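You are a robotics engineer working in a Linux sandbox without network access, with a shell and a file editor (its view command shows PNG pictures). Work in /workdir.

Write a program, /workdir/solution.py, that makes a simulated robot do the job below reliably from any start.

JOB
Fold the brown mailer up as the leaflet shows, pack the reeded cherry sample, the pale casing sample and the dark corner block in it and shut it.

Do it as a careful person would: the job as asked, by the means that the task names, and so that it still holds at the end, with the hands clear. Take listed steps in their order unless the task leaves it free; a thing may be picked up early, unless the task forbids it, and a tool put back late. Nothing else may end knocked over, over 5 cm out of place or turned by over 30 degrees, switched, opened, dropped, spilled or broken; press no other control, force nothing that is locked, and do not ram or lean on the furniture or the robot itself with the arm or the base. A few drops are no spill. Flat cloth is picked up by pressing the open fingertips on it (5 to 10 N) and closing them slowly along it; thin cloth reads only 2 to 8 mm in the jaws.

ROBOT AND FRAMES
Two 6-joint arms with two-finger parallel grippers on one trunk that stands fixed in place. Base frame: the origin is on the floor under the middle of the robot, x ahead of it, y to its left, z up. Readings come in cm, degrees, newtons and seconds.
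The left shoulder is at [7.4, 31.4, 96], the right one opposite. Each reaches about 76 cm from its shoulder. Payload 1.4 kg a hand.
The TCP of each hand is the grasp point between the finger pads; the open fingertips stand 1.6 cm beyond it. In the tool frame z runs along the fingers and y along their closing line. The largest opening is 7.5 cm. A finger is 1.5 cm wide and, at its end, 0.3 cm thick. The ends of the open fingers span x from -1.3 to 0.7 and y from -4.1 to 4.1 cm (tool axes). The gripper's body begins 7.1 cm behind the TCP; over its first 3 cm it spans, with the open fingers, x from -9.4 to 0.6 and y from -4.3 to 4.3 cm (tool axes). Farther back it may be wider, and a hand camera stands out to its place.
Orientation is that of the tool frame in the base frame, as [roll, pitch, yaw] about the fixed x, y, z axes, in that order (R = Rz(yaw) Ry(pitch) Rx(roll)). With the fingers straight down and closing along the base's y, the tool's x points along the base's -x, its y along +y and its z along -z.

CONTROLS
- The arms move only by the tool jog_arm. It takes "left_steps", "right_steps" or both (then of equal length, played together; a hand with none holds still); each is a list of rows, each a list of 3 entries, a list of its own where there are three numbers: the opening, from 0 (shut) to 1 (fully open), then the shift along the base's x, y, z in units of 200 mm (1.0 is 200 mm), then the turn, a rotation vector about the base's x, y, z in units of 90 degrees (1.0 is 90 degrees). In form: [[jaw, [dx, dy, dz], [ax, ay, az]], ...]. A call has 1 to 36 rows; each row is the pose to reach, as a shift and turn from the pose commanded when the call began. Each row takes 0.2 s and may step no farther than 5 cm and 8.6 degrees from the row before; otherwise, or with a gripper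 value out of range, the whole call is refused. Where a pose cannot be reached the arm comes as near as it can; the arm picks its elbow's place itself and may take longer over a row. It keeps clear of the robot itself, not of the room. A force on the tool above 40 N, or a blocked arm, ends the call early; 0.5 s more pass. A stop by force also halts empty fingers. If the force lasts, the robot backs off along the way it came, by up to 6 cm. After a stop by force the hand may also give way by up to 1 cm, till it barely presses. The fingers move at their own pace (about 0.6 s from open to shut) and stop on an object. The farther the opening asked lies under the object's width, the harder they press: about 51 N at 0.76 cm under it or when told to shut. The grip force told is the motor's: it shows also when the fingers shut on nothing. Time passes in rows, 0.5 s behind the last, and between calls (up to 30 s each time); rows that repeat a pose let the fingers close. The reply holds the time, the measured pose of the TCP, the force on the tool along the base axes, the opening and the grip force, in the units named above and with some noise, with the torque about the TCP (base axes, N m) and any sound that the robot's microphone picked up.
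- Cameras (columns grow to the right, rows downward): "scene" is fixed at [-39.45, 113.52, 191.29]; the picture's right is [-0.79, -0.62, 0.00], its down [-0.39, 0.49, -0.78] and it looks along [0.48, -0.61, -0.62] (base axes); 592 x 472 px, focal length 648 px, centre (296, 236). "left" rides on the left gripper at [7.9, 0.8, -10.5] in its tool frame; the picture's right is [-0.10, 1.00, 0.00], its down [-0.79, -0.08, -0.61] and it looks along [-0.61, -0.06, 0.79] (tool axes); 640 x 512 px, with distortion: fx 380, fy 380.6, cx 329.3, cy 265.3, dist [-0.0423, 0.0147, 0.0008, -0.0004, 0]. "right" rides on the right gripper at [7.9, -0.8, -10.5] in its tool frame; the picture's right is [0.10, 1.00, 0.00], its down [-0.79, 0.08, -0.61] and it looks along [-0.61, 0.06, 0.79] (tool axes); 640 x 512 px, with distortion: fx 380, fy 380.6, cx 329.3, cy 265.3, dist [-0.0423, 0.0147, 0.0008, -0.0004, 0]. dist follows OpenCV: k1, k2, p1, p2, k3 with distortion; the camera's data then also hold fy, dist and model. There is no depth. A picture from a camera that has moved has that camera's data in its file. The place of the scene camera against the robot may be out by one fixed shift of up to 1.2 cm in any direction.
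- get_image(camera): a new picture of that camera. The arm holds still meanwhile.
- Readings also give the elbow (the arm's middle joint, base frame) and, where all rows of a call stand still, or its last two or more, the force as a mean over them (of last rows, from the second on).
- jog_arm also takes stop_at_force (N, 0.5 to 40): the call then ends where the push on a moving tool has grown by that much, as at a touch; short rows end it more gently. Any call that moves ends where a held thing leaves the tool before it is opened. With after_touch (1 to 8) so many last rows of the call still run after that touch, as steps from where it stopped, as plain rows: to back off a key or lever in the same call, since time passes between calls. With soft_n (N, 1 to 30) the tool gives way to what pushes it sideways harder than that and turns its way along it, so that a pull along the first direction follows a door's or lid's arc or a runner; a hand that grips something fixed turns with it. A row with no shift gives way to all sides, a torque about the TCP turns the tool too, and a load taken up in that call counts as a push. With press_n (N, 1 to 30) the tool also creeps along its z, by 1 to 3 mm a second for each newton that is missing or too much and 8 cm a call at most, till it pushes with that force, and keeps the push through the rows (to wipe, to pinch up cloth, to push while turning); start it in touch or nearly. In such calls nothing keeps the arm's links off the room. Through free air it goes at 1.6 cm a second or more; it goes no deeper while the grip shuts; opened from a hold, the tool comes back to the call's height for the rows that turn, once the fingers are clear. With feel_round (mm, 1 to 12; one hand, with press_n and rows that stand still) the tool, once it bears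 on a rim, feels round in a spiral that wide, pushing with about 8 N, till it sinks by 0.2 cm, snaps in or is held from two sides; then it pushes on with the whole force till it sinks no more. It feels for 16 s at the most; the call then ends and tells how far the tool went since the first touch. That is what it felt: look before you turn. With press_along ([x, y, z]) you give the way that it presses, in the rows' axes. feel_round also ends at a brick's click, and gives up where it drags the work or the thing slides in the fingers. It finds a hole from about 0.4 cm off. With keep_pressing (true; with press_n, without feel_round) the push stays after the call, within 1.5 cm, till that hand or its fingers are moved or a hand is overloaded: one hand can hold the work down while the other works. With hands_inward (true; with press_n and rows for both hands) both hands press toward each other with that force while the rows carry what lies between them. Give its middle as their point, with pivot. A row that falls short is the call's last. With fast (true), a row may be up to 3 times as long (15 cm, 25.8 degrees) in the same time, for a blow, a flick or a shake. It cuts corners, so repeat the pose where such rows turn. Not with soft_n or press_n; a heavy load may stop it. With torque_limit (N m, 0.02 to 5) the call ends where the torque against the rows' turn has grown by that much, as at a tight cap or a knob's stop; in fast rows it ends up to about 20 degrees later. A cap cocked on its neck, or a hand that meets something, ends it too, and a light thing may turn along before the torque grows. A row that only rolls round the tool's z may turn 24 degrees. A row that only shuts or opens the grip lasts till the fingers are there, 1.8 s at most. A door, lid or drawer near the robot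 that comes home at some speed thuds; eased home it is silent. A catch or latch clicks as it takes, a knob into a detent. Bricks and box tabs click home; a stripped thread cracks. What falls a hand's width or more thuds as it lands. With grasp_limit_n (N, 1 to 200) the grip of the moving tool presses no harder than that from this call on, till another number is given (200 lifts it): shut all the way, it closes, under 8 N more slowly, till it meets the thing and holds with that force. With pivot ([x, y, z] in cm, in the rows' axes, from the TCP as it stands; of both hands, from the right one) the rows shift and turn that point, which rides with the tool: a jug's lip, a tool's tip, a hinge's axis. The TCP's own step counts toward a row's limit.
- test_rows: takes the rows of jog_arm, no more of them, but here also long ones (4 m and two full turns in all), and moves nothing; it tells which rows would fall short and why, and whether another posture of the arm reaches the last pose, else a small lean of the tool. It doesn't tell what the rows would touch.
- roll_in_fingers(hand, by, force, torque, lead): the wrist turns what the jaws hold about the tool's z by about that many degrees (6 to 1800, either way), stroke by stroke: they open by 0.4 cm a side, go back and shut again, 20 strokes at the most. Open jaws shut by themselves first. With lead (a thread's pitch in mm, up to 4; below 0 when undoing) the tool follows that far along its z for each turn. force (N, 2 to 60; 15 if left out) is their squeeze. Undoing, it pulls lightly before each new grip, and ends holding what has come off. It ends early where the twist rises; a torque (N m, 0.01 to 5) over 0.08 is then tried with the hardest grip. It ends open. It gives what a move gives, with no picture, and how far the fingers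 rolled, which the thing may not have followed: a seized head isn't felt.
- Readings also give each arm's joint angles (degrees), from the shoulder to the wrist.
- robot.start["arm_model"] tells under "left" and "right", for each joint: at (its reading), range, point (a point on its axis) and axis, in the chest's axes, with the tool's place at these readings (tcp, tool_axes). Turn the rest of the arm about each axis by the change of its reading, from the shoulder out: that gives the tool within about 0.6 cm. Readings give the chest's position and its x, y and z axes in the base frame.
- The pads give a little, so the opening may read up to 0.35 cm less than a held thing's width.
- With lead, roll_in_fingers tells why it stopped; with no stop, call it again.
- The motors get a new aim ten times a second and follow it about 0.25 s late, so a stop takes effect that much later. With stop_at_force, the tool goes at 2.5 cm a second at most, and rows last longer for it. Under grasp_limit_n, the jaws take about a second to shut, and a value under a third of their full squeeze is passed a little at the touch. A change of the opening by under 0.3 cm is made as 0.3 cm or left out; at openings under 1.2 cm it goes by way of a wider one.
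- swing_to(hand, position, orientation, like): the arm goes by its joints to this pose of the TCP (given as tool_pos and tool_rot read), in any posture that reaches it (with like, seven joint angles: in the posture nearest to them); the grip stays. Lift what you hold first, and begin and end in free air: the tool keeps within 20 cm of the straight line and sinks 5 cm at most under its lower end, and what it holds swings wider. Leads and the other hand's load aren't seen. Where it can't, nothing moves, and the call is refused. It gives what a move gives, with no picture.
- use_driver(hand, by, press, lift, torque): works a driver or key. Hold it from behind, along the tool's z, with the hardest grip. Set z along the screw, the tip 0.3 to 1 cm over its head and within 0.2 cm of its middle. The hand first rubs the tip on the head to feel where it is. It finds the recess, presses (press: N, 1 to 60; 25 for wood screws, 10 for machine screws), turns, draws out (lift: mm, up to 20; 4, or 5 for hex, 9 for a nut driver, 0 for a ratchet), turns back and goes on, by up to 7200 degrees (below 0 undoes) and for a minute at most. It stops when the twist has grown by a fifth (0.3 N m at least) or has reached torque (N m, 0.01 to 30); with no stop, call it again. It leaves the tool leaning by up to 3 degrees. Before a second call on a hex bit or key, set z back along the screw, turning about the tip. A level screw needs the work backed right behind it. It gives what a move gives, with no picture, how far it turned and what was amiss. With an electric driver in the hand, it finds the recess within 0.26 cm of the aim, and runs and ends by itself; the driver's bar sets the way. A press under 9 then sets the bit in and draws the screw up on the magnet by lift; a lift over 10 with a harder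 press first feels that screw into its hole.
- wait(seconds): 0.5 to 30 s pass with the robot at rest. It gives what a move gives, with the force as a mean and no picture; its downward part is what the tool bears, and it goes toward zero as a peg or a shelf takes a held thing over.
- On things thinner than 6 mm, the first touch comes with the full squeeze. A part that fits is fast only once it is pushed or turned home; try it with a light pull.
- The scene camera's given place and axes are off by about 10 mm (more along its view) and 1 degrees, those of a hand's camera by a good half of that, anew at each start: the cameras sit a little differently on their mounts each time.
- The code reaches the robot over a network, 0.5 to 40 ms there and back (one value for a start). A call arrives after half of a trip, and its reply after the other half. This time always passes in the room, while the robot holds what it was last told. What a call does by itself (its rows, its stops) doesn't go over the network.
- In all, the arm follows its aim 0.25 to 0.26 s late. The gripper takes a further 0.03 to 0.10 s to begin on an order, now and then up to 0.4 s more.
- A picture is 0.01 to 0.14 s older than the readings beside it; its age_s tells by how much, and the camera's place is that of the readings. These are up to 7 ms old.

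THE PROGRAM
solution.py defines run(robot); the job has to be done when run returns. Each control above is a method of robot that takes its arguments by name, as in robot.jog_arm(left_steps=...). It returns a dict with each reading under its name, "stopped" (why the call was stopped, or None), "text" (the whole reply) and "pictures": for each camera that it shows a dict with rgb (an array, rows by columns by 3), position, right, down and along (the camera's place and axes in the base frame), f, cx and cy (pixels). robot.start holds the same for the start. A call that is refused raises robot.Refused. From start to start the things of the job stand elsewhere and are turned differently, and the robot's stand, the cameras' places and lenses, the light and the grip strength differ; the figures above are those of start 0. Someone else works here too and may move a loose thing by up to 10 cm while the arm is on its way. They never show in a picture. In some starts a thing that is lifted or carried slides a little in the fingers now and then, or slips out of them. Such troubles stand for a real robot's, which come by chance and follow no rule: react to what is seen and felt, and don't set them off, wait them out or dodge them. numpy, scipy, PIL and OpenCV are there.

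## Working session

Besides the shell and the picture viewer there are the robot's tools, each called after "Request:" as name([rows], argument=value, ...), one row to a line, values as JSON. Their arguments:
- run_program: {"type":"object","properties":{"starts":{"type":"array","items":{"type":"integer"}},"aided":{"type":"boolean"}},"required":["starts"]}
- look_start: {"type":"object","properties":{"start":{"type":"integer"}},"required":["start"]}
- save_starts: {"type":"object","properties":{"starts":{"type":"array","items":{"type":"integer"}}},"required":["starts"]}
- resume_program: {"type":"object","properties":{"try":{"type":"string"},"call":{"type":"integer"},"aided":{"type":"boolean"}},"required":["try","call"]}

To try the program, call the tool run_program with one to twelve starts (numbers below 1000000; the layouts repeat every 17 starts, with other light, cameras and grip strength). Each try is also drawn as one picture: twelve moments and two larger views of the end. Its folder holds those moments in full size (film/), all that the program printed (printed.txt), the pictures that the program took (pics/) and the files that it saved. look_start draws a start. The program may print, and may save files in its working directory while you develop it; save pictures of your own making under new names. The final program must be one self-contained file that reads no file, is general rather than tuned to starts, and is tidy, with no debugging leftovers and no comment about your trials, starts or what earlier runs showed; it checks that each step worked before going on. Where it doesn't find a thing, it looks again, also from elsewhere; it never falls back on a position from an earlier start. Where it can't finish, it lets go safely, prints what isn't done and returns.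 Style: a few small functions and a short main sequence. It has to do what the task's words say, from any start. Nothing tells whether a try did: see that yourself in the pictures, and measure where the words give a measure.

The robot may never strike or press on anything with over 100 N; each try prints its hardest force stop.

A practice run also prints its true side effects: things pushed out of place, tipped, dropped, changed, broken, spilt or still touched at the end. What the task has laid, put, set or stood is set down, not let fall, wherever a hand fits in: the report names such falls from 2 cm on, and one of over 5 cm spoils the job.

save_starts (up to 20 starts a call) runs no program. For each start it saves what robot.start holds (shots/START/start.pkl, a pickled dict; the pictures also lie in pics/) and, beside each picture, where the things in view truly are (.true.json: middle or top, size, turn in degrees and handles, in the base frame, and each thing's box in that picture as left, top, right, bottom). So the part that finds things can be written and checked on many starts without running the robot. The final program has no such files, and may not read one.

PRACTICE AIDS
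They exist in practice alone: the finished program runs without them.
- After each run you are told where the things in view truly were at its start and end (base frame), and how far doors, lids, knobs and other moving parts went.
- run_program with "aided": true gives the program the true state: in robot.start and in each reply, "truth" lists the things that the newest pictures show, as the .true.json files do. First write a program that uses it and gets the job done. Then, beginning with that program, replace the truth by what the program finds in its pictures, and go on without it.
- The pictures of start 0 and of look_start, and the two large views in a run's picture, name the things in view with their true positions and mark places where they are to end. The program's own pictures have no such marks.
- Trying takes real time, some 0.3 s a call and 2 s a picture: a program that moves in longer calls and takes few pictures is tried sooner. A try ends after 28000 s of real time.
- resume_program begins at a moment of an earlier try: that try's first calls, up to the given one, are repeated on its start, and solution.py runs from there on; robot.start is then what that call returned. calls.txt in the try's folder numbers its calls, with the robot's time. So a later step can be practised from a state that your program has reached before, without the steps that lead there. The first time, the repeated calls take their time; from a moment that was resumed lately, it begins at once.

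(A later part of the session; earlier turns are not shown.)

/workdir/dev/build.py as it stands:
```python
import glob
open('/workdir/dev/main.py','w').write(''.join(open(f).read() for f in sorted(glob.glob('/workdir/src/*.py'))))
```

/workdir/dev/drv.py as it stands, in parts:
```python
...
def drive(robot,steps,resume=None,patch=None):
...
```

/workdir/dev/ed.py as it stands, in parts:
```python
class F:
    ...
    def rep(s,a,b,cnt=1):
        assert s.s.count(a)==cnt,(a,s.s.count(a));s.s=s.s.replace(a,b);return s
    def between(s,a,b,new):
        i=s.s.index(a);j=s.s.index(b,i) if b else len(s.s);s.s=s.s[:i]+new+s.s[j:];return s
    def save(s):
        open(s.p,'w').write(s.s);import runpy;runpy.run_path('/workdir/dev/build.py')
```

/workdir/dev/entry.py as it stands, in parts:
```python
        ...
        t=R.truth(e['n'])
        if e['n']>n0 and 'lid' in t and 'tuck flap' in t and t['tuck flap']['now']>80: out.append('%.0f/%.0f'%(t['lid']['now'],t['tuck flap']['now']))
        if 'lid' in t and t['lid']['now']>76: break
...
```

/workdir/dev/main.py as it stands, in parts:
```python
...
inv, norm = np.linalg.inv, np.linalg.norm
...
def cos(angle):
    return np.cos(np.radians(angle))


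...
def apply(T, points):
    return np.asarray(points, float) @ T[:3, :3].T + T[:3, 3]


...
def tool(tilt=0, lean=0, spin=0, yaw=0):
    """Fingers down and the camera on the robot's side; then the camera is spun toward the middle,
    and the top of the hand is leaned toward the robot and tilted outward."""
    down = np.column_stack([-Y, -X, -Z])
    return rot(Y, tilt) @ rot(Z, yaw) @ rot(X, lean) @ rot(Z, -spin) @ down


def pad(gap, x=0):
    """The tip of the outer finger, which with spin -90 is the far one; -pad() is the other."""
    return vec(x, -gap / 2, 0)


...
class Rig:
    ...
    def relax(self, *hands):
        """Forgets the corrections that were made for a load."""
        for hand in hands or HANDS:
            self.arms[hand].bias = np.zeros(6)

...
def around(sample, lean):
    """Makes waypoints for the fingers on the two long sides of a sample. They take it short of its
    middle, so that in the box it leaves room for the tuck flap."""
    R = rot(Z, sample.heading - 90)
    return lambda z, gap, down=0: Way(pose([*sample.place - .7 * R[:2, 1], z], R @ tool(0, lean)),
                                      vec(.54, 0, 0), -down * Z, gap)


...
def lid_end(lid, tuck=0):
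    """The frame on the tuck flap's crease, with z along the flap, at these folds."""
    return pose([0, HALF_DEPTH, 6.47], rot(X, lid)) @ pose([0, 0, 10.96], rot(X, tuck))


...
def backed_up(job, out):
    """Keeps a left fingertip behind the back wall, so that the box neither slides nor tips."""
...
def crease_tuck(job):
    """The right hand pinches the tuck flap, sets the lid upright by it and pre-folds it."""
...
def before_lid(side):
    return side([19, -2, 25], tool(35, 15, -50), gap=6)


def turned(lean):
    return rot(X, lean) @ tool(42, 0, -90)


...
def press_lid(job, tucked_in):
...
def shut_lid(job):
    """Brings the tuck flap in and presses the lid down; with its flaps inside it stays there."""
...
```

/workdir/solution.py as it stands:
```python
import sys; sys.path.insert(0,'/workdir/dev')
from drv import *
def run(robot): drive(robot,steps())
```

```bash
cd /workdir && cat dev/drv.py dev/res.sh; ls runs/119_start61/; sed -n '/^class Job/,/^def survey/p' src/c_setup.py
```

```text
"""dev wrapper: runs steps of dev/main.py, logs truth against estimates, writes checkpoints"""
import sys,pickle,time,traceback,os,re
sys.path.insert(0,'/workdir/dev')
import main as M
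from main import *
np.set_printoptions(precision=1,suppress=True,linewidth=250)
class Spy:
    def __init__(s,robot,n=0,truth=None):
        s.r=robot;s.n=n;s.truth=truth or {};s.fresh={};s.log=[];s.Refused=robot.Refused;s.start=robot.start;s.t=0;s.f=open('log.txt','w');s.job=None;s.take('start',{},robot.start)
    def say(s,*a): print(f'#{s.n} t{s.t:.0f}',*a,file=s.f,flush=True)
    def take(s,name,kw,r):
        s.t=r.get('t',s.t);s.last=r
        if 'truth' in r: s.fresh={t['name'].replace('brown mailer ',''):t for t in r['truth']};s.truth.update(s.fresh)
        if r.get('heard'): s.say('HEARD',r['heard'])
        if r.get('stopped'): s.say('STOPPED',r['stopped'])
        s.log.append(dict(n=s.n,name=name,kw=kw,r={k:v for k,v in r.items() if k not in('pictures','arm_model')},goal={h:(a.tip(a.goal),a.point,a.push,a.errors) for h,a in s.job.arms.items()} if s.job else None))
        if name=='get_image':
            c=kw['camera'];d=r['pictures'][c];a=s.job.arms.get(c);s.log[-1].update(data={k:v for k,v in d.items() if k!='rgb'})
            if a and c+'_tool_pos' in r: a.read(r)
            s.log[-1]['T']=a.camera(a.q) if a else camera_pose(d)
    def __getattr__(s,name):
        def call(**kw):
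            s.n+=1
            try: r=getattr(s.r,name)(**kw)
            except s.r.Refused as e: s.say('REFUSED',e);raise
            s.take(name,kw,r);return r
        return call
    def angles(s): return ' '.join(f"{''.join(w[0] for w in k.split())}={t['now']:.0f}" for k,t in sorted(s.fresh.items()) if 'now' in t and abs(t['now'])>1.5)
    def where(s):
        t=s.fresh.get('brown mailer');return f"box{t['centre']} y{t['yaw']:.0f} t{t['tilt']}" if t else 'box?'
def estimate(m):
    F=m.frames()[0];return f"est{F[:3,3]} y{bearing(F[:,0]):.1f} "+' '.join(f"{''.join(w[0] for w in k.split())}={v:.0f}" for k,v in m.folds.items())
def drive(robot,steps,resume=None,patch=None):
    t0=time.time()
    if resume:
        job,n,truth=pickle.load(open(f'/workdir/runs/{resume}.pkl','rb'));spy=job.robot=Spy(robot,n,truth)
    else: spy=Spy(robot);job=Job(spy)
    spy.job=job;shares=[];fits=[]
    def hook(owner,name,after):
        f=getattr(owner,name)
        def g(*a,**k):
            try: r=f(*a,**k)
            except Trouble as e: spy.say('  trouble in',name,e);raise
            after(a,r);return r
        setattr(owner,name,g)
    def fitted(a,r): shares.append(round(r[1],2));fits.append((spy.n,a[0].T,a[1],a[2:],r))
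    hook(Picture,'fit',fitted)
    def seen(a,r): spy.say('see',a[1],a[2:],(np.array(shares)*100).round(),'\n     ',estimate(job.mailer),'\n     ',spy.where(),spy.angles());shares.clear()
    hook(Job,'see',seen)
    hook(Picture,'scan',lambda a,r:spy.say('scan',a[2],r))
    hook(M,'let_go',lambda a,r:spy.say('let_go',a[1]))
    hook(Rig,'move',lambda a,r:0)
    def cal(a,r):
        spy.say('cal',r,np.array(shares)*100,'tips',len(a[2]),estimate(job.mailer),spy.where());shares.clear()
        for h,arm in job.arms.items(): spy.say('   ',h,arm.errors)
    hook(M,'fit_errors',cal)
    def noted(a,r): spy.say('samples',[f"{n.split()[0]} {s.place} e{s.place-spy.truth[n]['centre'][:2]} {wrap(s.heading-spy.truth[n]['yaw']-90,90):.0f}" if n in spy.truth else n for n,s in r.items()])
    hook(Job,'note_samples',noted)
    for n in('pick_up','parking_place','pull_closer'): hook(M,n,lambda a,r,n=n:spy.say(n,a[1],r))
    for n in getattr(M,'TRACE',TRACE):
        if hasattr(M,n): hook(M,n,lambda a,r,n=n:spy.say('done',n,r if isinstance(r,(bool,float,np.bool_)) else '',[round(x.opening,2) for x in job.arms.values()]))
    if patch: patch(job,spy)
    try:
        for name,f in steps:
            f(job);spy.say('STEP',name,f'real {time.time()-t0:.0f}');print(name,spy.n,end='; ')
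            job.robot=None;pickle.dump((job,spy.n,spy.truth),open(name+'.pkl','wb'));job.robot=spy
    except Exception as e:
        print('FAIL',spy.n,repr(e)[:300]);spy.say(traceback.format_exc())
    print(f'real {time.time()-t0:.0f} sim {spy.t:.0f}');pickle.dump((spy.log,fits),open('log.pkl','wb'))
TRACE='lift_edge pinch_base flip_base overfold_back straighten_back lock_inner_wall place_in_box lies_in_box take_lid crease_tuck shut_lid'.split()
def steps(first=None,last=None):
    S=[(n,getattr(M,n)) for n in 'survey make_room fold_back_wall fold_front_wall fold_right_side fold_left_side pack_samples fold_wings close_box'.split()];N=[n for n,_ in S]
    return S[N.index(first) if first else 0:N.index(last)+1 if last else None]
#!/bin/bash
# res.sh CHECKPOINT FIRST [LAST] : writes a resuming solution.py
L=${3:+,\'$3\'}
cat > /workdir/solution.py <<EOF
import sys; sys.path.insert(0,'/workdir/dev')
from drv import *
def run(robot): drive(robot,steps('$2'$L),resume='$1')
EOF
calls.txt
film
film.png
fold_back_wall.pkl
fold_front_wall.pkl
fold_left_side.pkl
fold_right_side.pkl
fold_wings.pkl
log.pkl
log.txt
make_room.pkl
pack_samples.pkl
pics
printed.txt
solution.py
survey.pkl
class Job(Rig):
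    """The robot with what it knows of the things on the table."""

    def __init__(self, robot):
        super().__init__(robot)
        self.mailer, self.samples = Mailer(flat_pose(44, -8)), {}
        self.bare = None  # the free parts of the table
        self.picture = None  # the last one that showed the mailer
        self.holder, self.grip = None, None  # the hand that holds the mailer in place, and its waypoint

    def side(self, hand):
        return Side(hand, self.mailer.T)

    def expect(self, folds, **changes):
        self.mailer = self.mailer.folded(folds, **changes)

    def hold(self, hand, *ways, **options):
        self.go(hand, *ways, **options)
        self.holder, self.grip = hand, ways[-1]

    def see(self, hand, *creases, guesses=({},)):
        """Measures the mailer's pose and the given creases, beginning from each of the guessed folds;
        looks again from elsewhere if need be."""
        arm = self.arms[hand]
        here = Way(arm.tip(arm.goal), ORIGIN, ORIGIN, arm.gap)
        for step in (None, [-2, 3 * SIGN[hand], 4], [0, 8 * SIGN[hand], 2]):
            if step:
                self.go(hand, here._replace(T=pose(step) @ here.T))
            picture = self.look(hand)
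            fits = [picture.fit(self.mailer.folded(folds), creases) for folds in guesses]
            mailer, share = best(fits)
            if share < .65:
                moved = best(picture.fit(picture.search(guess._replace(T=self.mailer.T), 12, 36, 1.5), creases)
                             for guess, _ in fits)
                mailer, share = moved if moved[1] > share + .05 else (mailer, share)
            if share > SEEN:
                self.mailer, self.picture = mailer, picture
                return [mailer.folds[name] for name in creases]
        raise Trouble('the mailer is not to be seen where it should be')

    def note_samples(self, pictures):
        sightings = sorted((entry for picture in pictures for entry in picture.samples()),
                           key=lambda entry: -entry[0])
        found = {name: sample for _, name, sample in sightings}
        self.samples.update(found)
        return found


def let_go(job, hand):
    """Sets down the sample that a hand may hold, opens the hand and draws it back."""
    arm = job.arms[hand]
    T = arm.tip(arm.q)
    job.relax(hand)
    if arm.gap < 3.5 < arm.opening:
        T = pose(-T[2, 3] * Z) @ T
        job.go(hand, Way(T, ORIGIN, ORIGIN, arm.gap), step=.6)
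    opened = Way(pose(T[:3, 3], rot(X, -4 * SIGN[hand]) @ T[:3, :3]), ORIGIN, ORIGIN, min(arm.opening + 2, FULL_GAP))
    job.go(hand, *[opened] * 3, opened._replace(T=T @ pose(-np.clip(20 - T[2, 3], 0, 10) * Z)), aloft(hand))


def retried(failure, tries=3):
    """Repeats a step till it tells that it has worked. After a hitch the working hands draw back first."""
    def decorate(step):
        def repeated(job, *arguments):
            for _ in range(tries):
                try:
                    if result := step(job, *arguments):
                        return result
                except Hitch:
                    for hand in HANDS:
                        with contextlib.suppress(Hitch):
                            job.go(hand, job.grip) if hand == job.holder else let_go(job, hand)
            raise Trouble(failure.format(*arguments))
        return repeated
    return decorate


# The doubt in an arm's joint zeros, its camera's place and turn on the hand, and its shoulder's place.
ERROR_SPREAD = vec(.7, .7, .7, 4, 1.5, 2, .4, .4, .6, .6, .6, .6, 1.5, .5, .5)
Shot = namedtuple('Shot', 'arm q picture edges')


def fingertips_in(picture, arm):
    """Pairs of a fingertip's place on the hand and its pixel."""
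    tips = [vec(.54, y, -.08) for y in ([0] if arm.opening < .1 else vec(-1, 1) * (arm.opening / 2 + .2))]
    pixels = [picture.fingertip(picture.pixels(tip, arm.mount @ twist(arm.errors[6:12]))) for tip in tips]
    return [(tip, pixel) for tip, pixel in zip(tips, pixels) if pixel is not None]


def fit_errors(job, shots, tips):
    """Fits both arms' errors and the blank's pose to the shots; tells whether they all agree."""
    def misses(v):
        errors, blank = dict(zip(HANDS, v[3:].reshape(2, -1))), flat_pose(*v[:3])
        edges = [((apply(picture.T @ inv(arm.camera(q, errors[arm.hand])) @ blank, RIM_PLACE[numbers]) - seen)
                  * outward).sum(1) for arm, q, picture, (numbers, seen, outward, _) in shots]
        pixels = [picture.pixels(tip, arm.mount @ twist(errors[arm.hand][6:12])) - pixel
                  for arm, picture, (tip, pixel) in tips]
        return edges, np.r_[np.ravel(pixels) / 3, v[3:] / np.tile(ERROR_SPREAD, 2) / 2]

    def weighted(v):
        edges, others = misses(v)
        return np.r_[np.concatenate(edges), others]

    T = job.mailer.T
    v = least_squares(weighted, np.r_[T[:2, 3], bearing(T[:, 0]), np.zeros(30)], ftol=1e-4).x
    if max(np.median(abs(edges)) for edges in misses(v)[0]) > .4:
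        return False
    job.mailer = Mailer(flat_pose(*v[:3]))
    for hand, errors in zip(HANDS, v[3:].reshape(2, -1)):
        job.arms[hand].errors = errors
    return True


@retried('the pictures of the blank do not agree')
def calibrate(job, views):
    """Learns the errors of arms and cameras from pictures of the flat blank, and gives these."""
    shots, tips, taken = [], [], []
    for hand, arm in job.arms.items():
        for way in filter(arm.reaches, views(hand, apply(job.mailer.T, BLANK_MIDDLE))):
            job.go(hand, way, way, step=4)
            picture = job.look(hand)
            taken.append((arm, arm.q, picture))
            tips += [(arm, picture, tip) for tip in fingertips_in(picture, arm)]
            mailer, share = picture.fit(picture.search(job.mailer, 12, 18, 2), (), range(6), (3, 2, 1, .5, .3))
            edges = picture.edges(mailer, .3)
            if share > SEEN and len(edges[0]) > 50:
                shots.append(Shot(arm, arm.q, picture, edges))
        job.go(hand, aloft(hand), step=4)
    enough = all(sum(shot.arm is arm for shot in shots) > 1 for arm in job.arms.values())
    if not (enough and fit_errors(job, shots, tips)):
        return find_blank(job)
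    for arm, q, picture in taken:
        picture.T = arm.camera(q)
    return [picture for _, _, picture in taken]


def wide_views(hand, middle):
    target = np.clip(middle[0], 36, 48), SIGN[hand] * np.clip(SIGN[hand] * middle[1], -12, 20)
    return [pointing(hand, target, 20, 20, 5, gap=FULL_GAP), pointing(hand, target, 17, 40, 12),
            pointing(hand, target, 19, 25, 0, -45), *outlooks(hand)]


def close_views(hand, middle):
    target = middle + [4, 6 * SIGN[hand], 0]
    return [pointing(hand, target, *view) for view in (
        (16, 5, 5, 45, FULL_GAP), (15, 5, 32, 0, FULL_GAP), (13, 45, 30), (15, 50, 5), (17, 20, 5, -50),
        (16, 45, 0, -85))]


def find_blank(job):
    for out, away in (14, 30), (26, 40):
        job.move({hand: [aloft(hand, out, away)] for hand in HANDS}, step=4)
        fits = [picture.fit(picture.search(Mailer(flat_pose(44, -8)), 28, 180, 2), (), range(6), (3, 2, 1, .5))
                for picture in map(job.look, HANDS)]
        mailer, share = best(fits)
        if share > SEEN:
            job.mailer = Mailer(flat_pose(*mailer.T[:2, 3], bearing(mailer.T[:, 0])))
            return job.move({hand: [aloft(hand)] for hand in HANDS}, step=4)
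    raise Trouble('the flat mailer was not found')


def survey(job):
```

```bash
cd /workdir && cat > dev/xlid.py <<'EOF'
import sys; sys.path.insert(0,'/workdir/dev')
from drv import *
def make(R0=4.6,DY=0,DZ=0,FF=22,V=115):
    def steer_tuck(job):
        side, start = job.side('right'), max(round(job.mailer.folds['lid']), 0)
        def at(lid, tuck, radius=3.6, gap=None, off=.2, force=0):
            place = apply(lid_end(lid, tuck), [0, off, radius])
            lean = min(lid - 12 + (115 - tuck) / 3, 46)
            gap = gap or (.2 - apply(inv(lid_end(lid)), place)[1]) / cos(lid - lean)
            return side(place+[0,DY,DZ], turned(lean), lid_end(lid)[:3, :3] @ [0, -force, (57 - tuck) / FF], gap, -pad(gap, -.5))
        job.go('right', before_lid(side), side([11, 1, 24], tool(35, 10, -90), gap=6))
        job.go('right', at(start, 57, R0, 6.75, 3), at(start, 57, R0, 6.75, 1.2), within=.3)
        job.go('right', *[at(start + tuck / 20 - 3, tuck, R0, 6.75) for tuck in (60, 75, 90, 103, 112)], step=.6, within=.25)
        job.go('right', at(start + 3, V, 3.6, 6),*[at(start + 3, V)] * 3,step=.6)
        for lid in [*range(start + 16, 68, 13), 72]:
            job.go('right', at(lid, V, force=.5 + lid / 50), step=.5, turn=3, within=.4, tries=2)
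        job.relax('right')
    M.steer_tuck=steer_tuck
def once(job):
    with backed_up(job, 7): crease_tuck(job)
    with backed_up(job, 3.5): M.press_lid(job, False)
def report(robot):
    spy=robot
    out=[]
    for e in spy.log:
        t={x['name'].replace('brown mailer ',''):x for x in e['r'].get('truth',[])}
        if 'lid' in t and 'tuck flap' in t and e['n']>500 and (t['tuck flap']['now']>62 or t['lid']['now']>20): out.append('%.0f/%.0f'%(t['lid']['now'],t['tuck flap']['now']))
    print(' '.join(out))
def go(robot,ck,step=once):
    S=[]
    drive(robot,[('lid',step)],resume=ck,patch=lambda job,spy:S.append(spy));report(S[0])
EOF
cat > solution.py <<'EOF'
import sys; sys.path.insert(0,'/workdir/dev')
import xlid
def run(robot): xlid.make(R0=4.6); xlid.go(robot,'119_start61/fold_wings')
EOF
python -c "import sys; sys.path.insert(0,'/workdir'); import solution"
```

```text
(no output)
```

Request:
resume_program(try="119_start61", call=475, aided=true)

```text
start 61: the program ran to its end; ended at 996 s after 57 calls; force stops 0; side effects: none; picture: runs/120_start61/film.png
truly, at the start (base frame, cm): brown mailer middle [50.1, -8.3, 74.1], turned 170.0 degrees; reeded cherry sample middle [43.5, 29.8, 74.9], turned -92.0 degrees; brown mailer inside top [50.0, -8.7, 74.3], turned 170.0 degrees; pale casing sample middle [56.3, 30.6, 74.9], turned 62.0 degrees; dark corner block middle [63.2, -39.9, 74.9], turned -116.0 degrees; brown mailer right front ear middle [39.7, 2.2, 74.1], turned to -0.0 degrees (shut 90.0, open 0.0); brown mailer right back ear middle [36.8, -14.9, 74.1], turned to 0.0 degrees (shut 90.0, open 0.0); brown mailer right inner wall middle [30.5, -5.1, 74.1], turned to -0.0 degrees (shut 90.0, open 0.0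); brown mailer right wall top middle [33.8, -5.6, 74.1], turned to -0.0 degrees (shut 90.0, open 0.0); brown mailer right lid wing middle [36.3, -23.8, 74.1], turned to 0.0 degrees (shut 90.0, open 0.0); brown mailer right outer wall middle [37.3, -6.2, 74.1], turned to -0.0 degrees (shut 90.0, open 0.0); brown mailer front wall middle [51.6, 0.3, 74.1], turned to 0.0 degrees (shut 90.0, open 0.0); brown mailer back wall middle [48.6, -17.0, 74.1], turned to -0.0 degrees (shut 90.0, open 0.0); brown mailer lid middle [47.2, -25.6, 74.1], turned to -0.0 degrees (shut 90.0, open 0.0); brown mailer tuck flap middle [45.9, -33.7, 74.1], turned to -0.0 degrees (shut 90.0, open 0.0); brown mailer left front ear middle [63.4, -1.8, 74.1], turned to -0.0 degrees (shut 90.0, open 0.0)
truly, at the end (base frame, cm): brown mailer middle [43.3, 0.9, 74.1], turned -83.0 degrees; reeded cherry sample middle [43.2, 6.1, 75.2], turned -85.0 degrees; brown mailer inside top [43.7, 1.0, 74.3], turned -83.0 degrees; pale casing sample middle [44.1, -4.0, 75.2], turned 99.0 degrees; dark corner block middle [43.5, 1.2, 75.2], turned -84.0 degrees; brown mailer lid middle [43.4, 0.9, 80.2], turned to 91.5 degrees (shut 90.0, open 0.0); brown mailer front wall middle [37.7, 0.3, 77.3], turned to 89.4 degrees (shut 90.0, open 0.0); brown mailer tuck flap middle [38.0, 0.3, 77.2], turned to 88.1 degrees (shut 90.0, open 0.0); brown mailer left wall top middle [42.2, 10.4, 80.5], turned to 88.7 degrees (shut 90.0, open 0.0); brown mailer right wall top middle [44.4, -8.5, 80.4], turned to 90.7 degrees (shut 90.0, open 0.0); brown mailer left lid wing middle [42.4, 9.6, 77.9], turned to 90.5 degrees (shut 90.0, open 0.0); brown mailer left front ear middle [39.1, 10.0, 77.2], turned to 89.5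 degrees (shut 90.0, open 0.0); brown mailer right lid wing middle [44.4, -7.7, 77.9], turned to 90.6 degrees (shut 90.0, open 0.0); brown mailer left inner wall middle [42.3, 10.0, 77.4], turned to 90.7 degrees (shut 90.0, open 0.0); brown mailer right inner wall middle [44.4, -8.1, 77.3], turned to 88.6 degrees (shut 90.0, open 0.0); brown mailer left outer wall middle [42.2, 10.7, 77.3], turned to 89.6 degrees (shut 90.0, open 0.0)
truly, parts that move: brown mailer right front ear turns from 90 (shut) to 0 (open) degrees: -0 at the start, -0 to 145.5 on the way, 89.5 at the end; brown mailer right back ear turns from 90 (shut) to 0 (open) degrees: 0 at the start, -78.9 to 149.4 on the way, 89.5 at the end; brown mailer right inner wall turns from 90 (shut) to 0 (open) degrees: -0 at the start, -0 to 103.8 on the way, 88.6 at the end; brown mailer right wall top turns from 90 (shut) to 0 (open) degrees: -0 at the start, -0.2 to 151.8 on the way, 90.7 at the end; brown mailer right lid wing turns from 90 (shut) to 0 (open) degrees: 0 at the start, 0 to 153.6 on the way, 90.6 at the end; brown mailer right outer wall turns from 90 (shut) to 0 (open) degrees: -0 at the start, -0.9 to 90.4 on the way, 89.6 at the end; brown mailer front wall turns from 90 (shut) to 0 (open) degrees: 0 at the start, -1.2 to 90.2 on the way, 89.4 at the end; brown mailer back wall turns from 90 (shut) to 0 (open) degrees: -0 at the start, -0.1 to 161.3 on the way, 90.9 at the end
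lid 532; real 242 sim 996
7/102 8/108 8/109 8/109 8/111 1/121 11/122 11/121 11/121 21/122 22/122 22/122 35/121 39/119 56/118 56/118 56/118 71/109 79/99 92/88 92/88 92/88 92/88 92/88 92/88
```

```bash
cd /workdir && sed -i 's/xlid.make(R0=4.6)/xlid.make(R0=4.6,DY=.8,DZ=.3)/' solution.py
```

```text
(no output)
```

Request:
resume_program(try="119_start61", call=475, aided=true)

```text
start 61: the program ran to its end; ended at 999 s after 57 calls; force stops 0; side effects: none; picture: runs/121_start61/film.png
truly, at the start (base frame, cm): brown mailer middle [50.1, -8.3, 74.1], turned 170.0 degrees; reeded cherry sample middle [43.5, 29.8, 74.9], turned -92.0 degrees; brown mailer inside top [50.0, -8.7, 74.3], turned 170.0 degrees; pale casing sample middle [56.3, 30.6, 74.9], turned 62.0 degrees; dark corner block middle [63.2, -39.9, 74.9], turned -116.0 degrees; brown mailer right front ear middle [39.7, 2.2, 74.1], turned to -0.0 degrees (shut 90.0, open 0.0); brown mailer right back ear middle [36.8, -14.9, 74.1], turned to 0.0 degrees (shut 90.0, open 0.0); brown mailer right inner wall middle [30.5, -5.1, 74.1], turned to -0.0 degrees (shut 90.0, open 0.0); brown mailer right wall top middle [33.8, -5.6, 74.1], turned to -0.0 degrees (shut 90.0, open 0.0); brown mailer right lid wing middle [36.3, -23.8, 74.1], turned to 0.0 degrees (shut 90.0, open 0.0); brown mailer right outer wall middle [37.3, -6.2, 74.1], turned to -0.0 degrees (shut 90.0, open 0.0); brown mailer front wall middle [51.6, 0.3, 74.1], turned to 0.0 degrees (shut 90.0, open 0.0); brown mailer back wall middle [48.6, -17.0, 74.1], turned to -0.0 degrees (shut 90.0, open 0.0); brown mailer lid middle [47.2, -25.6, 74.1], turned to -0.0 degrees (shut 90.0, open 0.0); brown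 mailer tuck flap middle [45.9, -33.7, 74.1], turned to -0.0 degrees (shut 90.0, open 0.0); brown mailer left front ear middle [63.4, -1.8, 74.1], turned to -0.0 degrees (shut 90.0, open 0.0)
truly, at the end (base frame, cm): brown mailer middle [42.4, 0.8, 74.1], turned -86.0 degrees; reeded cherry sample middle [42.5, 5.9, 75.2], turned -87.0 degrees; brown mailer inside top [42.8, 0.8, 74.3], turned -86.0 degrees; pale casing sample middle [43.1, -4.1, 75.2], turned 97.0 degrees; dark corner block middle [42.7, 1.0, 75.2], turned -86.0 degrees; brown mailer lid middle [42.5, 0.8, 80.2], turned to 91.5 degrees (shut 90.0, open 0.0); brown mailer front wall middle [36.8, 0.3, 77.3], turned to 89.4 degrees (shut 90.0, open 0.0); brown mailer tuck flap middle [37.1, 0.4, 77.2], turned to 88.1 degrees (shut 90.0, open 0.0); brown mailer right wall top middle [43.2, -8.7, 80.4], turned to 90.7 degrees (shut 90.0, open 0.0); brown mailer left wall top middle [41.7, 10.3, 80.5], turned to 88.7 degrees (shut 90.0, open 0.0); brown mailer right lid wing middle [43.2, -7.9, 77.9], turned to 90.6 degrees (shut 90.0, open 0.0); brown mailer left lid wing middle [41.9, 9.4, 77.9], turned to 90.5 degrees (shut 90.0, open 0.0); brown mailer left front ear middle [38.5, 10.0, 77.2], turned to 89.5 degrees (shut 90.0, open 0.0); brown mailer back wall middle [48.0, 1.2, 77.3], turned to 90.9 degrees (shut 90.0, open 0.0); brown mailer right inner wall middle [43.1, -8.3, 77.3], turned to 88.6 degrees (shut 90.0, open 0.0); brown mailer left inner wall middle [41.7, 9.9, 77.4], turned to 90.7 degrees (shut 90.0, open 0.0)
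truly, parts that move: brown mailer right front ear turns from 90 (shut) to 0 (open) degrees: -0 at the start, -0 to -0 on the way, -0 at the end; brown mailer right back ear turns from 90 (shut) to 0 (open) degrees: 0 at the start, 0 to 89.5 on the way, 89.5 at the end; brown mailer right inner wall turns from 90 (shut) to 0 (open) degrees: -0 at the start, -0 to 88.8 on the way, 88.6 at the end; brown mailer right wall top turns from 90 (shut) to 0 (open) degrees: -0 at the start, -0 to 90.7 on the way, 90.7 at the end; brown mailer right lid wing turns from 90 (shut) to 0 (open) degrees: 0 at the start, 0 to 90.7 on the way, 90.6 at the end; brown mailer right outer wall turns from 90 (shut) to 0 (open) degrees: -0 at the start, -0 to 89.6 on the way, 89.6 at the end; brown mailer front wall turns from 90 (shut) to 0 (open) degrees: 0 at the start, 0 to 89.7 on the way, 89.4 at the end; brown mailer back wall turns from 90 (shut) to 0 (open) degrees: -0 at the start, -0 to 91.2 on the way, 90.9 at the end
lid 532; real 259 sim 999
9/95 9/100 9/104 10/112 5/121 9/125 9/125 9/124 18/126 18/126 18/126 30/126 32/128 47/129 64/127 68/125 73/102 92/88 92/88 92/88 92/88 92/88 92/88
```

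```bash
cd /workdir && sed -i 's/DY=.8,DZ=.3/DY=-.8,DZ=0/' solution.py
```

```text
(no output)
```

Request:
resume_program(try="119_start61", call=475, aided=true)

```text
start 61: the program ran to its end; ended at 996 s after 55 calls; force stops 0; side effects: none; picture: runs/122_start61/film.png
truly, at the start (base frame, cm): brown mailer middle [50.1, -8.3, 74.1], turned 170.0 degrees; reeded cherry sample middle [43.5, 29.8, 74.9], turned -92.0 degrees; brown mailer inside top [50.0, -8.7, 74.3], turned 170.0 degrees; pale casing sample middle [56.3, 30.6, 74.9], turned 62.0 degrees; dark corner block middle [63.2, -39.9, 74.9], turned -116.0 degrees; brown mailer right front ear middle [39.7, 2.2, 74.1], turned to -0.0 degrees (shut 90.0, open 0.0); brown mailer right back ear middle [36.8, -14.9, 74.1], turned to 0.0 degrees (shut 90.0, open 0.0); brown mailer right inner wall middle [30.5, -5.1, 74.1], turned to -0.0 degrees (shut 90.0, open 0.0); brown mailer right wall top middle [33.8, -5.6, 74.1], turned to -0.0 degrees (shut 90.0, open 0.0); brown mailer right lid wing middle [36.3, -23.8, 74.1], turned to 0.0 degrees (shut 90.0, open 0.0); brown mailer right outer wall middle [37.3, -6.2, 74.1], turned to -0.0 degrees (shut 90.0, open 0.0); brown mailer front wall middle [51.6, 0.3, 74.1], turned to 0.0 degrees (shut 90.0, open 0.0); brown mailer back wall middle [48.6, -17.0, 74.1], turned to -0.0 degrees (shut 90.0, open 0.0); brown mailer lid middle [47.2, -25.6, 74.1], turned to -0.0 degrees (shut 90.0, open 0.0); brown mailer tuck flap middle [45.9, -33.7, 74.1], turned to -0.0 degrees (shut 90.0, open 0.0); brown mailer left front ear middle [63.4, -1.8, 74.1], turned to -0.0 degrees (shut 90.0, open 0.0)
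truly, at the end (base frame, cm): brown mailer middle [43.1, 0.9, 74.1], turned -85.0 degrees; reeded cherry sample middle [43.0, 6.0, 75.2], turned -87.0 degrees; brown mailer inside top [43.5, 0.9, 74.3], turned -85.0 degrees; pale casing sample middle [43.7, -4.0, 75.2], turned 98.0 degrees; dark corner block middle [43.2, 1.1, 75.2], turned -85.0 degrees; brown mailer lid middle [43.2, 0.9, 80.2], turned to 91.5 degrees (shut 90.0, open 0.0); brown mailer front wall middle [37.5, 0.4, 77.3], turned to 89.4 degrees (shut 90.0, open 0.0); brown mailer tuck flap middle [37.8, 0.4, 77.2], turned to 88.1 degrees (shut 90.0, open 0.0); brown mailer left wall top middle [42.3, 10.4, 80.5], turned to 88.7 degrees (shut 90.0, open 0.0); brown mailer right wall top middle [44.0, -8.6, 80.4], turned to 90.7 degrees (shut 90.0, open 0.0); brown mailer left lid wing middle [42.5, 9.5, 77.9], turned to 90.4 degrees (shut 90.0, open 0.0); brown mailer right lid wing middle [44.0, -7.7, 77.9], turned to 90.5 degrees (shut 90.0, open 0.0); brown mailer left front ear middle [39.1, 10.1, 77.2], turned to 89.5 degrees (shut 90.0, open 0.0); brown mailer left inner wall middle [42.3, 10.0, 77.4], turned to 90.7 degrees (shut 90.0, open 0.0); brown mailer right inner wall middle [44.0, -8.2, 77.3], turned to 88.6 degrees (shut 90.0, open 0.0); brown mailer back wall middle [48.7, 1.4, 77.3], turned to 90.9 degrees (shut 90.0, open 0.0)
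truly, parts that move: brown mailer right front ear turns from 90 (shut) to 0 (open) degrees: -0 at the start, -0 to -0 on the way, -0 at the end; brown mailer right back ear turns from 90 (shut) to 0 (open) degrees: 0 at the start, 0 to 89.5 on the way, 89.5 at the end; brown mailer right inner wall turns from 90 (shut) to 0 (open) degrees: -0 at the start, -0 to 88.8 on the way, 88.6 at the end; brown mailer right wall top turns from 90 (shut) to 0 (open) degrees: -0 at the start, -0 to 90.7 on the way, 90.7 at the end; brown mailer right lid wing turns from 90 (shut) to 0 (open) degrees: 0 at the start, 0 to 90.7 on the way, 90.5 at the end; brown mailer right outer wall turns from 90 (shut) to 0 (open) degrees: -0 at the start, -0 to 89.6 on the way, 89.6 at the end; brown mailer front wall turns from 90 (shut) to 0 (open) degrees: 0 at the start, 0 to 90.5 on the way, 89.4 at the end; brown mailer back wall turns from 90 (shut) to 0 (open) degrees: -0 at the start, -0 to 91.2 on the way, 90.9 at the end
lid 530; real 235 sim 996
8/104 7/106 7/107 7/107 4/120 12/121 12/120 12/120 24/121 25/121 26/120 39/120 55/119 72/103 80/98 92/88 92/88 92/88 92/88 92/88 92/88
```

```bash
cd /workdir && python - <<'EOF'
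import sys; sys.path.insert(0,'dev')
from ed import F
f=F('e')
f.between("    def at(lid, tuck, gap=None, off=.2, force=0):","    for lid in [*range(start + 16, 68, 13), 72]:",'''    def at(lid, tuck, radius=3.6, gap=None, off=.2, force=0):
        place = apply(lid_end(lid, tuck), [0, off, radius])
        lean = min(lid - 12 + (115 - tuck) / 3, 46)
        gap = gap or (.2 - apply(inv(lid_end(lid)), place)[1]) / cos(lid - lean)
        return side(place, turned(lean), lid_end(lid)[:3, :3] @ [0, -force, (57 - tuck) / 22], gap, -pad(gap, -.5))

    job.go('right', before_lid(side), side([11, 1, 24], tool(35, 10, -90), gap=6))
    job.go('right', at(start, 57, 4.6, 6.75, 3), at(start, 57, 4.6, 6.75, 1.2), within=.3)
    job.go('right', *[at(start + give * (tuck - 60) / 55, tuck, 4.6, 6.75) for tuck in (60, 75, 90, 103, 112)],
           step=.6, within=.25)
    job.go('right', at(start + give, 115, gap=6), *[at(start + give, 115)] * 3, step=.6)
''')
f.save()
EOF
grep -n "def steer_tuck" -A 24 src/e_pack.py; cat dev/ed.py
```

```text
186:def steer_tuck(job):
187-    """One finger folds the tuck flap down and the other closes on the lid, so that they hold the corner
188-    between them; then the hand turns with the lid and swings the flap in behind the front wall."""
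189-    side, start = job.side('right'), max(round(job.mailer.folds['lid']), 0)
190-
191-    def at(lid, tuck, radius=3.6, gap=None, off=.2, force=0):
192-        place = apply(lid_end(lid, tuck), [0, off, radius])
193-        lean = min(lid - 12 + (115 - tuck) / 3, 46)
194-        gap = gap or (.2 - apply(inv(lid_end(lid)), place)[1]) / cos(lid - lean)
195-        return side(place, turned(lean), lid_end(lid)[:3, :3] @ [0, -force, (57 - tuck) / 22], gap, -pad(gap, -.5))
196-
197-    job.go('right', before_lid(side), side([11, 1, 24], tool(35, 10, -90), gap=6))
198-    job.go('right', at(start, 57, 4.6, 6.75, 3), at(start, 57, 4.6, 6.75, 1.2), within=.3)
199-    job.go('right', *[at(start + give * (tuck - 60) / 55, tuck, 4.6, 6.75) for tuck in (60, 75, 90, 103, 112)],
200-           step=.6, within=.25)
201-    job.go('right', at(start + give, 115, gap=6), *[at(start + give, 115)] * 3, step=.6)
202-    for lid in [*range(start + 16, 68, 13), 72]:
203-        job.go('right', at(lid, 115, force=.5 + lid / 50), step=.5, turn=3, within=.4, tries=2)
204-    job.relax('right')
205-
206-
207-def press_lid(job, tucked_in):
208-    side = job.side('right')
209-
210-    def on_top(lid, gap=6, down=0, off=.2):
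class F:
    def __init__(s,name):
        import glob;s.p=glob.glob(f'/workdir/src/{name}*.py')[0];s.s=open(s.p).read()
    def rep(s,a,b,cnt=1):
        assert s.s.count(a)==cnt,(a,s.s.count(a));s.s=s.s.replace(a,b);return s
    def between(s,a,b,new):
        i=s.s.index(a);j=s.s.index(b,i) if b else len(s.s);s.s=s.s[:i]+new+s.s[j:];return s
    def save(s):
        open(s.p,'w').write(s.s);import runpy;runpy.run_path('/workdir/dev/build.py')
```

```bash
cd /workdir && python - <<'EOF'
import sys; sys.path.insert(0,'dev')
from ed import F
f=F('e')
f.rep("""    side, start = job.side('right'), max(round(job.mailer.folds['lid']), 0)
""","""    side, start = job.side('right'), max(round(job.mailer.folds['lid']), 0)
    yielded = 2 * start + 3  # the lid gives way under the first finger, the more so if it has been bent before
""")
f.rep("""    job.go('right', *[at(start + give * (tuck - 60) / 55, tuck, 4.6, 6.75) for tuck in (60, 75, 90, 103, 112)],
           step=.6, within=.25)
    job.go('right', at(start + give, 115, gap=6), *[at(start + give, 115)] * 3, step=.6)
    for lid in [*range(start + 16, 68, 13), 72]:
""","""    job.go('right', *[at(np.interp(tuck, [60, 115], [start, yielded]), tuck, 4.6, 6.75)
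                      for tuck in (60, 75, 90, 103, 112)], step=.6, within=.25)
    job.go('right', at(yielded, 115, gap=6), *[at(yielded, 115)] * 3, step=.6)
    for lid in [*range(yielded + 13, 68, 13), 72]:
""")
f.rep("""        job.go('right', *[at(*folds, down=2) for folds in stages], step=1, turn=5, within=.3, tries=2)
""","""        job.go('right', *[at(*folds, down=2 + start[0] / 8) for folds in stages], step=1, turn=5, within=.3, tries=2)
""")
f.save()
EOF
cat >> dev/xlid.py <<'EOF'
def spoil_then_retry(job):
    good=M.steer_tuck
    def steer_tuck(job):
        side, start = job.side('right'), max(round(job.mailer.folds['lid']), 0)
        def at(lid, tuck, gap=None, off=.2, force=0):
            place = apply(lid_end(lid, tuck), [0, off, 3.6])
            lean = min(lid - 12 + (115 - tuck) / 3, 46)
            gap = gap or (.2 - apply(inv(lid_end(lid)), place)[1]) / cos(lid - lean)
            return side(place+[0,.1,.1], turned(lean), lid_end(lid)[:3, :3] @ [0, -force, (57 - tuck) / 22], gap, -pad(gap, -.5))
        job.go('right', before_lid(side), side([11, 1, 24], tool(35, 10, -90), gap=6))
        job.go('right', at(start, 57, 6, 3), at(start, 57, 6, 1.2), within=.3)
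        job.go('right', *[at(start + tuck / 20 - 3, tuck, 6) for tuck in (60, 75, 90, 103, 112)], step=.6, within=.25)
        job.go('right', *[at(start + 3, 115)] * 3)
        for lid in [*range(start + 16, 68, 13), 72]:
            job.go('right', at(lid, 115, force=.5 + lid / 50), step=.5, turn=3, within=.4, tries=2)
        job.relax('right');M.steer_tuck=good
    M.steer_tuck=steer_tuck
    M.shut_lid(job)
EOF
cat > solution.py <<'EOF'
import sys; sys.path.insert(0,'/workdir/dev')
import xlid
def run(robot): xlid.go(robot,'119_start61/fold_wings',xlid.spoil_then_retry)
EOF
python -c "import sys; sys.path.insert(0,'/workdir'); import solution"
```

```text
(no output)
```

Request:
resume_program(try="119_start61", call=475, aided=true)

```text
start 61: the program ran to its end; ended at 1002 s after 61 calls; force stops 0; side effects: none; picture: runs/123_start61/film.png
truly, at the start (base frame, cm): brown mailer middle [50.1, -8.3, 74.1], turned 170.0 degrees; reeded cherry sample middle [43.5, 29.8, 74.9], turned -92.0 degrees; brown mailer inside top [50.0, -8.7, 74.3], turned 170.0 degrees; pale casing sample middle [56.3, 30.6, 74.9], turned 62.0 degrees; dark corner block middle [63.2, -39.9, 74.9], turned -116.0 degrees; brown mailer right front ear middle [39.7, 2.2, 74.1], turned to -0.0 degrees (shut 90.0, open 0.0); brown mailer right back ear middle [36.8, -14.9, 74.1], turned to 0.0 degrees (shut 90.0, open 0.0); brown mailer right inner wall middle [30.5, -5.1, 74.1], turned to -0.0 degrees (shut 90.0, open 0.0); brown mailer right wall top middle [33.8, -5.6, 74.1], turned to -0.0 degrees (shut 90.0, open 0.0); brown mailer right lid wing middle [36.3, -23.8, 74.1], turned to 0.0 degrees (shut 90.0, open 0.0); brown mailer right outer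 wall middle [37.3, -6.2, 74.1], turned to -0.0 degrees (shut 90.0, open 0.0); brown mailer front wall middle [51.6, 0.3, 74.1], turned to 0.0 degrees (shut 90.0, open 0.0); brown mailer back wall middle [48.6, -17.0, 74.1], turned to -0.0 degrees (shut 90.0, open 0.0); brown mailer lid middle [47.2, -25.6, 74.1], turned to -0.0 degrees (shut 90.0, open 0.0); brown mailer tuck flap middle [45.9, -33.7, 74.1], turned to -0.0 degrees (shut 90.0, open 0.0); brown mailer left front ear middle [63.4, -1.8, 74.1], turned to -0.0 degrees (shut 90.0, open 0.0)
truly, at the end (base frame, cm): brown mailer middle [43.5, 1.2, 74.1], turned -83.0 degrees; reeded cherry sample middle [43.2, 6.3, 75.2], turned -85.0 degrees; brown mailer inside top [43.9, 1.3, 74.3], turned -83.0 degrees; pale casing sample middle [44.1, -3.7, 75.2], turned 100.0 degrees; dark corner block middle [43.5, 1.5, 75.2], turned -84.0 degrees; brown mailer left wall top middle [42.3, 10.7, 80.5], turned to 88.7 degrees (shut 90.0, open 0.0); brown mailer left outer wall middle [42.3, 11.0, 77.3], turned to 89.6 degrees (shut 90.0, open 0.0); brown mailer left lid wing middle [42.5, 9.8, 77.9], turned to 90.5 degrees (shut 90.0, open 0.0); brown mailer left inner wall middle [42.4, 10.3, 77.4], turned to 90.6 degrees (shut 90.0, open 0.0); brown mailer right wall top middle [44.7, -8.2, 80.4], turned to 90.7 degrees (shut 90.0, open 0.0); brown mailer right outer wall middle [44.7, -8.6, 77.3], turned to 89.6 degrees (shut 90.0, open 0.0); brown mailer right lid wing middle [44.7, -7.4, 77.9], turned to 90.6 degrees (shut 90.0, open 0.0); brown mailer right inner wall middle [44.7, -7.8, 77.3], turned to 88.6 degrees (shut 90.0, open 0.0); brown mailer back wall middle [49.1, 1.9, 77.3], turned to 90.9 degrees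 (shut 90.0, open 0.0); brown mailer lid middle [43.6, 1.2, 80.2], turned to 91.5 degrees (shut 90.0, open 0.0); brown mailer right back ear middle [47.8, -7.8, 77.1], turned to 89.5 degrees (shut 90.0, open 0.0)
truly, parts that move: brown mailer right front ear turns from 90 (shut) to 0 (open) degrees: -0 at the start, -0 to -0 on the way, -0 at the end; brown mailer right back ear turns from 90 (shut) to 0 (open) degrees: 0 at the start, 0 to 89.5 on the way, 89.5 at the end; brown mailer right inner wall turns from 90 (shut) to 0 (open) degrees: -0 at the start, -0 to 88.8 on the way, 88.6 at the end; brown mailer right wall top turns from 90 (shut) to 0 (open) degrees: -0 at the start, -0 to 90.7 on the way, 90.7 at the end; brown mailer right lid wing turns from 90 (shut) to 0 (open) degrees: 0 at the start, 0 to 90.7 on the way, 90.6 at the end; brown mailer right outer wall turns from 90 (shut) to 0 (open) degrees: -0 at the start, -0 to 89.6 on the way, 89.6 at the end; brown mailer front wall turns from 90 (shut) to 0 (open) degrees: 0 at the start, 0 to 90.5 on the way, 89.4 at the end; brown mailer back wall turns from 90 (shut) to 0 (open) degrees: -0 at the start, -0 to 91.2 on the way, 90.9 at the end
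lid 536; real 268 sim 1002
10/81 11/85 12/93 12/100 13/103 11/113 13/117 20/127 20/127 21/125 35/125 36/124 40/125 54/121 54/120 55/120 73/108 73/107 82/97 92/88 92/88 92/88 92/88 92/88 92/88
```

```bash
cd /workdir && sed -i 's/return side(place+\[0,.1,.1\], turned/return side(place+[0,-.3,1.3], turned/' dev/xlid.py
```

```text
(no output)
```

Request:
resume_program(try="119_start61", call=475, aided=true)

```text
start 61: the program ran to its end; ended at 1150 s after 131 calls; force stops 0; side effects: none; picture: runs/124_start61/film.png
truly, at the start (base frame, cm): brown mailer middle [50.1, -8.3, 74.1], turned 170.0 degrees; reeded cherry sample middle [43.5, 29.8, 74.9], turned -92.0 degrees; brown mailer inside top [50.0, -8.7, 74.3], turned 170.0 degrees; pale casing sample middle [56.3, 30.6, 74.9], turned 62.0 degrees; dark corner block middle [63.2, -39.9, 74.9], turned -116.0 degrees; brown mailer right front ear middle [39.7, 2.2, 74.1], turned to -0.0 degrees (shut 90.0, open 0.0); brown mailer right back ear middle [36.8, -14.9, 74.1], turned to 0.0 degrees (shut 90.0, open 0.0); brown mailer right inner wall middle [30.5, -5.1, 74.1], turned to -0.0 degrees (shut 90.0, open 0.0); brown mailer right wall top middle [33.8, -5.6, 74.1], turned to -0.0 degrees (shut 90.0, open 0.0); brown mailer right lid wing middle [36.3, -23.8, 74.1], turned to 0.0 degrees (shut 90.0, open 0.0); brown mailer right outer wall middle [37.3, -6.2, 74.1], turned to -0.0 degrees (shut 90.0, open 0.0); brown mailer front wall middle [51.6, 0.3, 74.1], turned to 0.0 degrees (shut 90.0, open 0.0); brown mailer back wall middle [48.6, -17.0, 74.1], turned to -0.0 degrees (shut 90.0, open 0.0); brown mailer lid middle [47.2, -25.6, 74.1], turned to -0.0 degrees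 (shut 90.0, open 0.0); brown mailer tuck flap middle [45.9, -33.7, 74.1], turned to -0.0 degrees (shut 90.0, open 0.0); brown mailer left front ear middle [63.4, -1.8, 74.1], turned to -0.0 degrees (shut 90.0, open 0.0)
truly, at the end (base frame, cm): brown mailer middle [45.0, 3.3, 74.1], turned -63.0 degrees; reeded cherry sample middle [43.2, 8.0, 75.2], turned -65.0 degrees; brown mailer inside top [45.3, 3.5, 74.3], turned -63.0 degrees; pale casing sample middle [47.3, -1.8, 75.2], turned 118.0 degrees; dark corner block middle [45.2, 3.3, 75.2], turned -65.0 degrees; brown mailer left wall top middle [40.6, 11.8, 80.5], turned to 89.0 degrees (shut 90.0, open 0.0); brown mailer left outer wall middle [40.4, 12.1, 77.3], turned to 89.6 degrees (shut 90.0, open 0.0); brown mailer left lid wing middle [41.1, 11.1, 77.9], turned to 90.2 degrees (shut 90.0, open 0.0); brown mailer left inner wall middle [40.8, 11.4, 77.4], turned to 90.4 degrees (shut 90.0, open 0.0); brown mailer right wall top middle [49.3, -5.1, 80.4], turned to 91.1 degrees (shut 90.0, open 0.0); brown mailer right outer wall middle [49.5, -5.4, 77.3], turned to 89.6 degrees (shut 90.0, open 0.0); brown mailer right lid wing middle [49.1, -4.3, 77.9], turned to 90.3 degrees (shut 90.0, open 0.0); brown mailer right inner wall middle [49.2, -4.8, 77.3], turned to 88.3 degrees (shut 90.0, open 0.0); brown mailer right back ear middle [52.1, -3.7, 77.1], turned to 89.5 degrees (shut 90.0, open 0.0); brown mailer back wall middle [49.9, 5.9, 77.3], turned to 90.9 degrees (shut 90.0, open 0.0); brown mailer lid middle [45.0, 3.3, 80.2], turned to 91.5 degrees (shut 90.0, open 0.0)
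truly, parts that move: brown mailer right front ear turns from 90 (shut) to 0 (open) degrees: -0 at the start, -0 to -0 on the way, -0 at the end; brown mailer right back ear turns from 90 (shut) to 0 (open) degrees: 0 at the start, 0 to 89.5 on the way, 89.5 at the end; brown mailer right inner wall turns from 90 (shut) to 0 (open) degrees: -0 at the start, -0 to 88.8 on the way, 88.3 at the end; brown mailer right wall top turns from 90 (shut) to 0 (open) degrees: -0 at the start, -0 to 91.1 on the way, 91.1 at the end; brown mailer right lid wing turns from 90 (shut) to 0 (open) degrees: 0 at the start, 0 to 90.7 on the way, 90.3 at the end; brown mailer right outer wall turns from 90 (shut) to 0 (open) degrees: -0 at the start, -0 to 89.6 on the way, 89.6 at the end; brown mailer front wall turns from 90 (shut) to 0 (open) degrees: 0 at the start, 0 to 91.2 on the way, 89.4 at the end; brown mailer back wall turns from 90 (shut) to 0 (open) degrees: -0 at the start, -0 to 91.2 on the way, 90.9 at the end
lid 606; real 557 sim 1150
6/82 7/86 7/89 14/89 15/91 26/94 27/94 40/95 56/95 56/95 54/95 69/92 70/92 70/92 81/57 87/39 87/38 87/37 54/49 54/49 54/49 54/49 54/49 54/49 54/49 54/49 54/49 54/49 54/49 54/49 54/49 54/49 54/49 54/49 36/24 88/-50 81/-41 34/20 10/70 9/70 10/69 3/87 2/87 2/87 2/87 -6/88 -12/105 -12/105 28/102 28/104 29/105 29/105 27/110 19/119 35/116 48/113 56/114 64/115 64/114 64/114 72/110 72/110 72/109 80/98 92/88 92/88 92/88 92/88 92/88 92/88
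```

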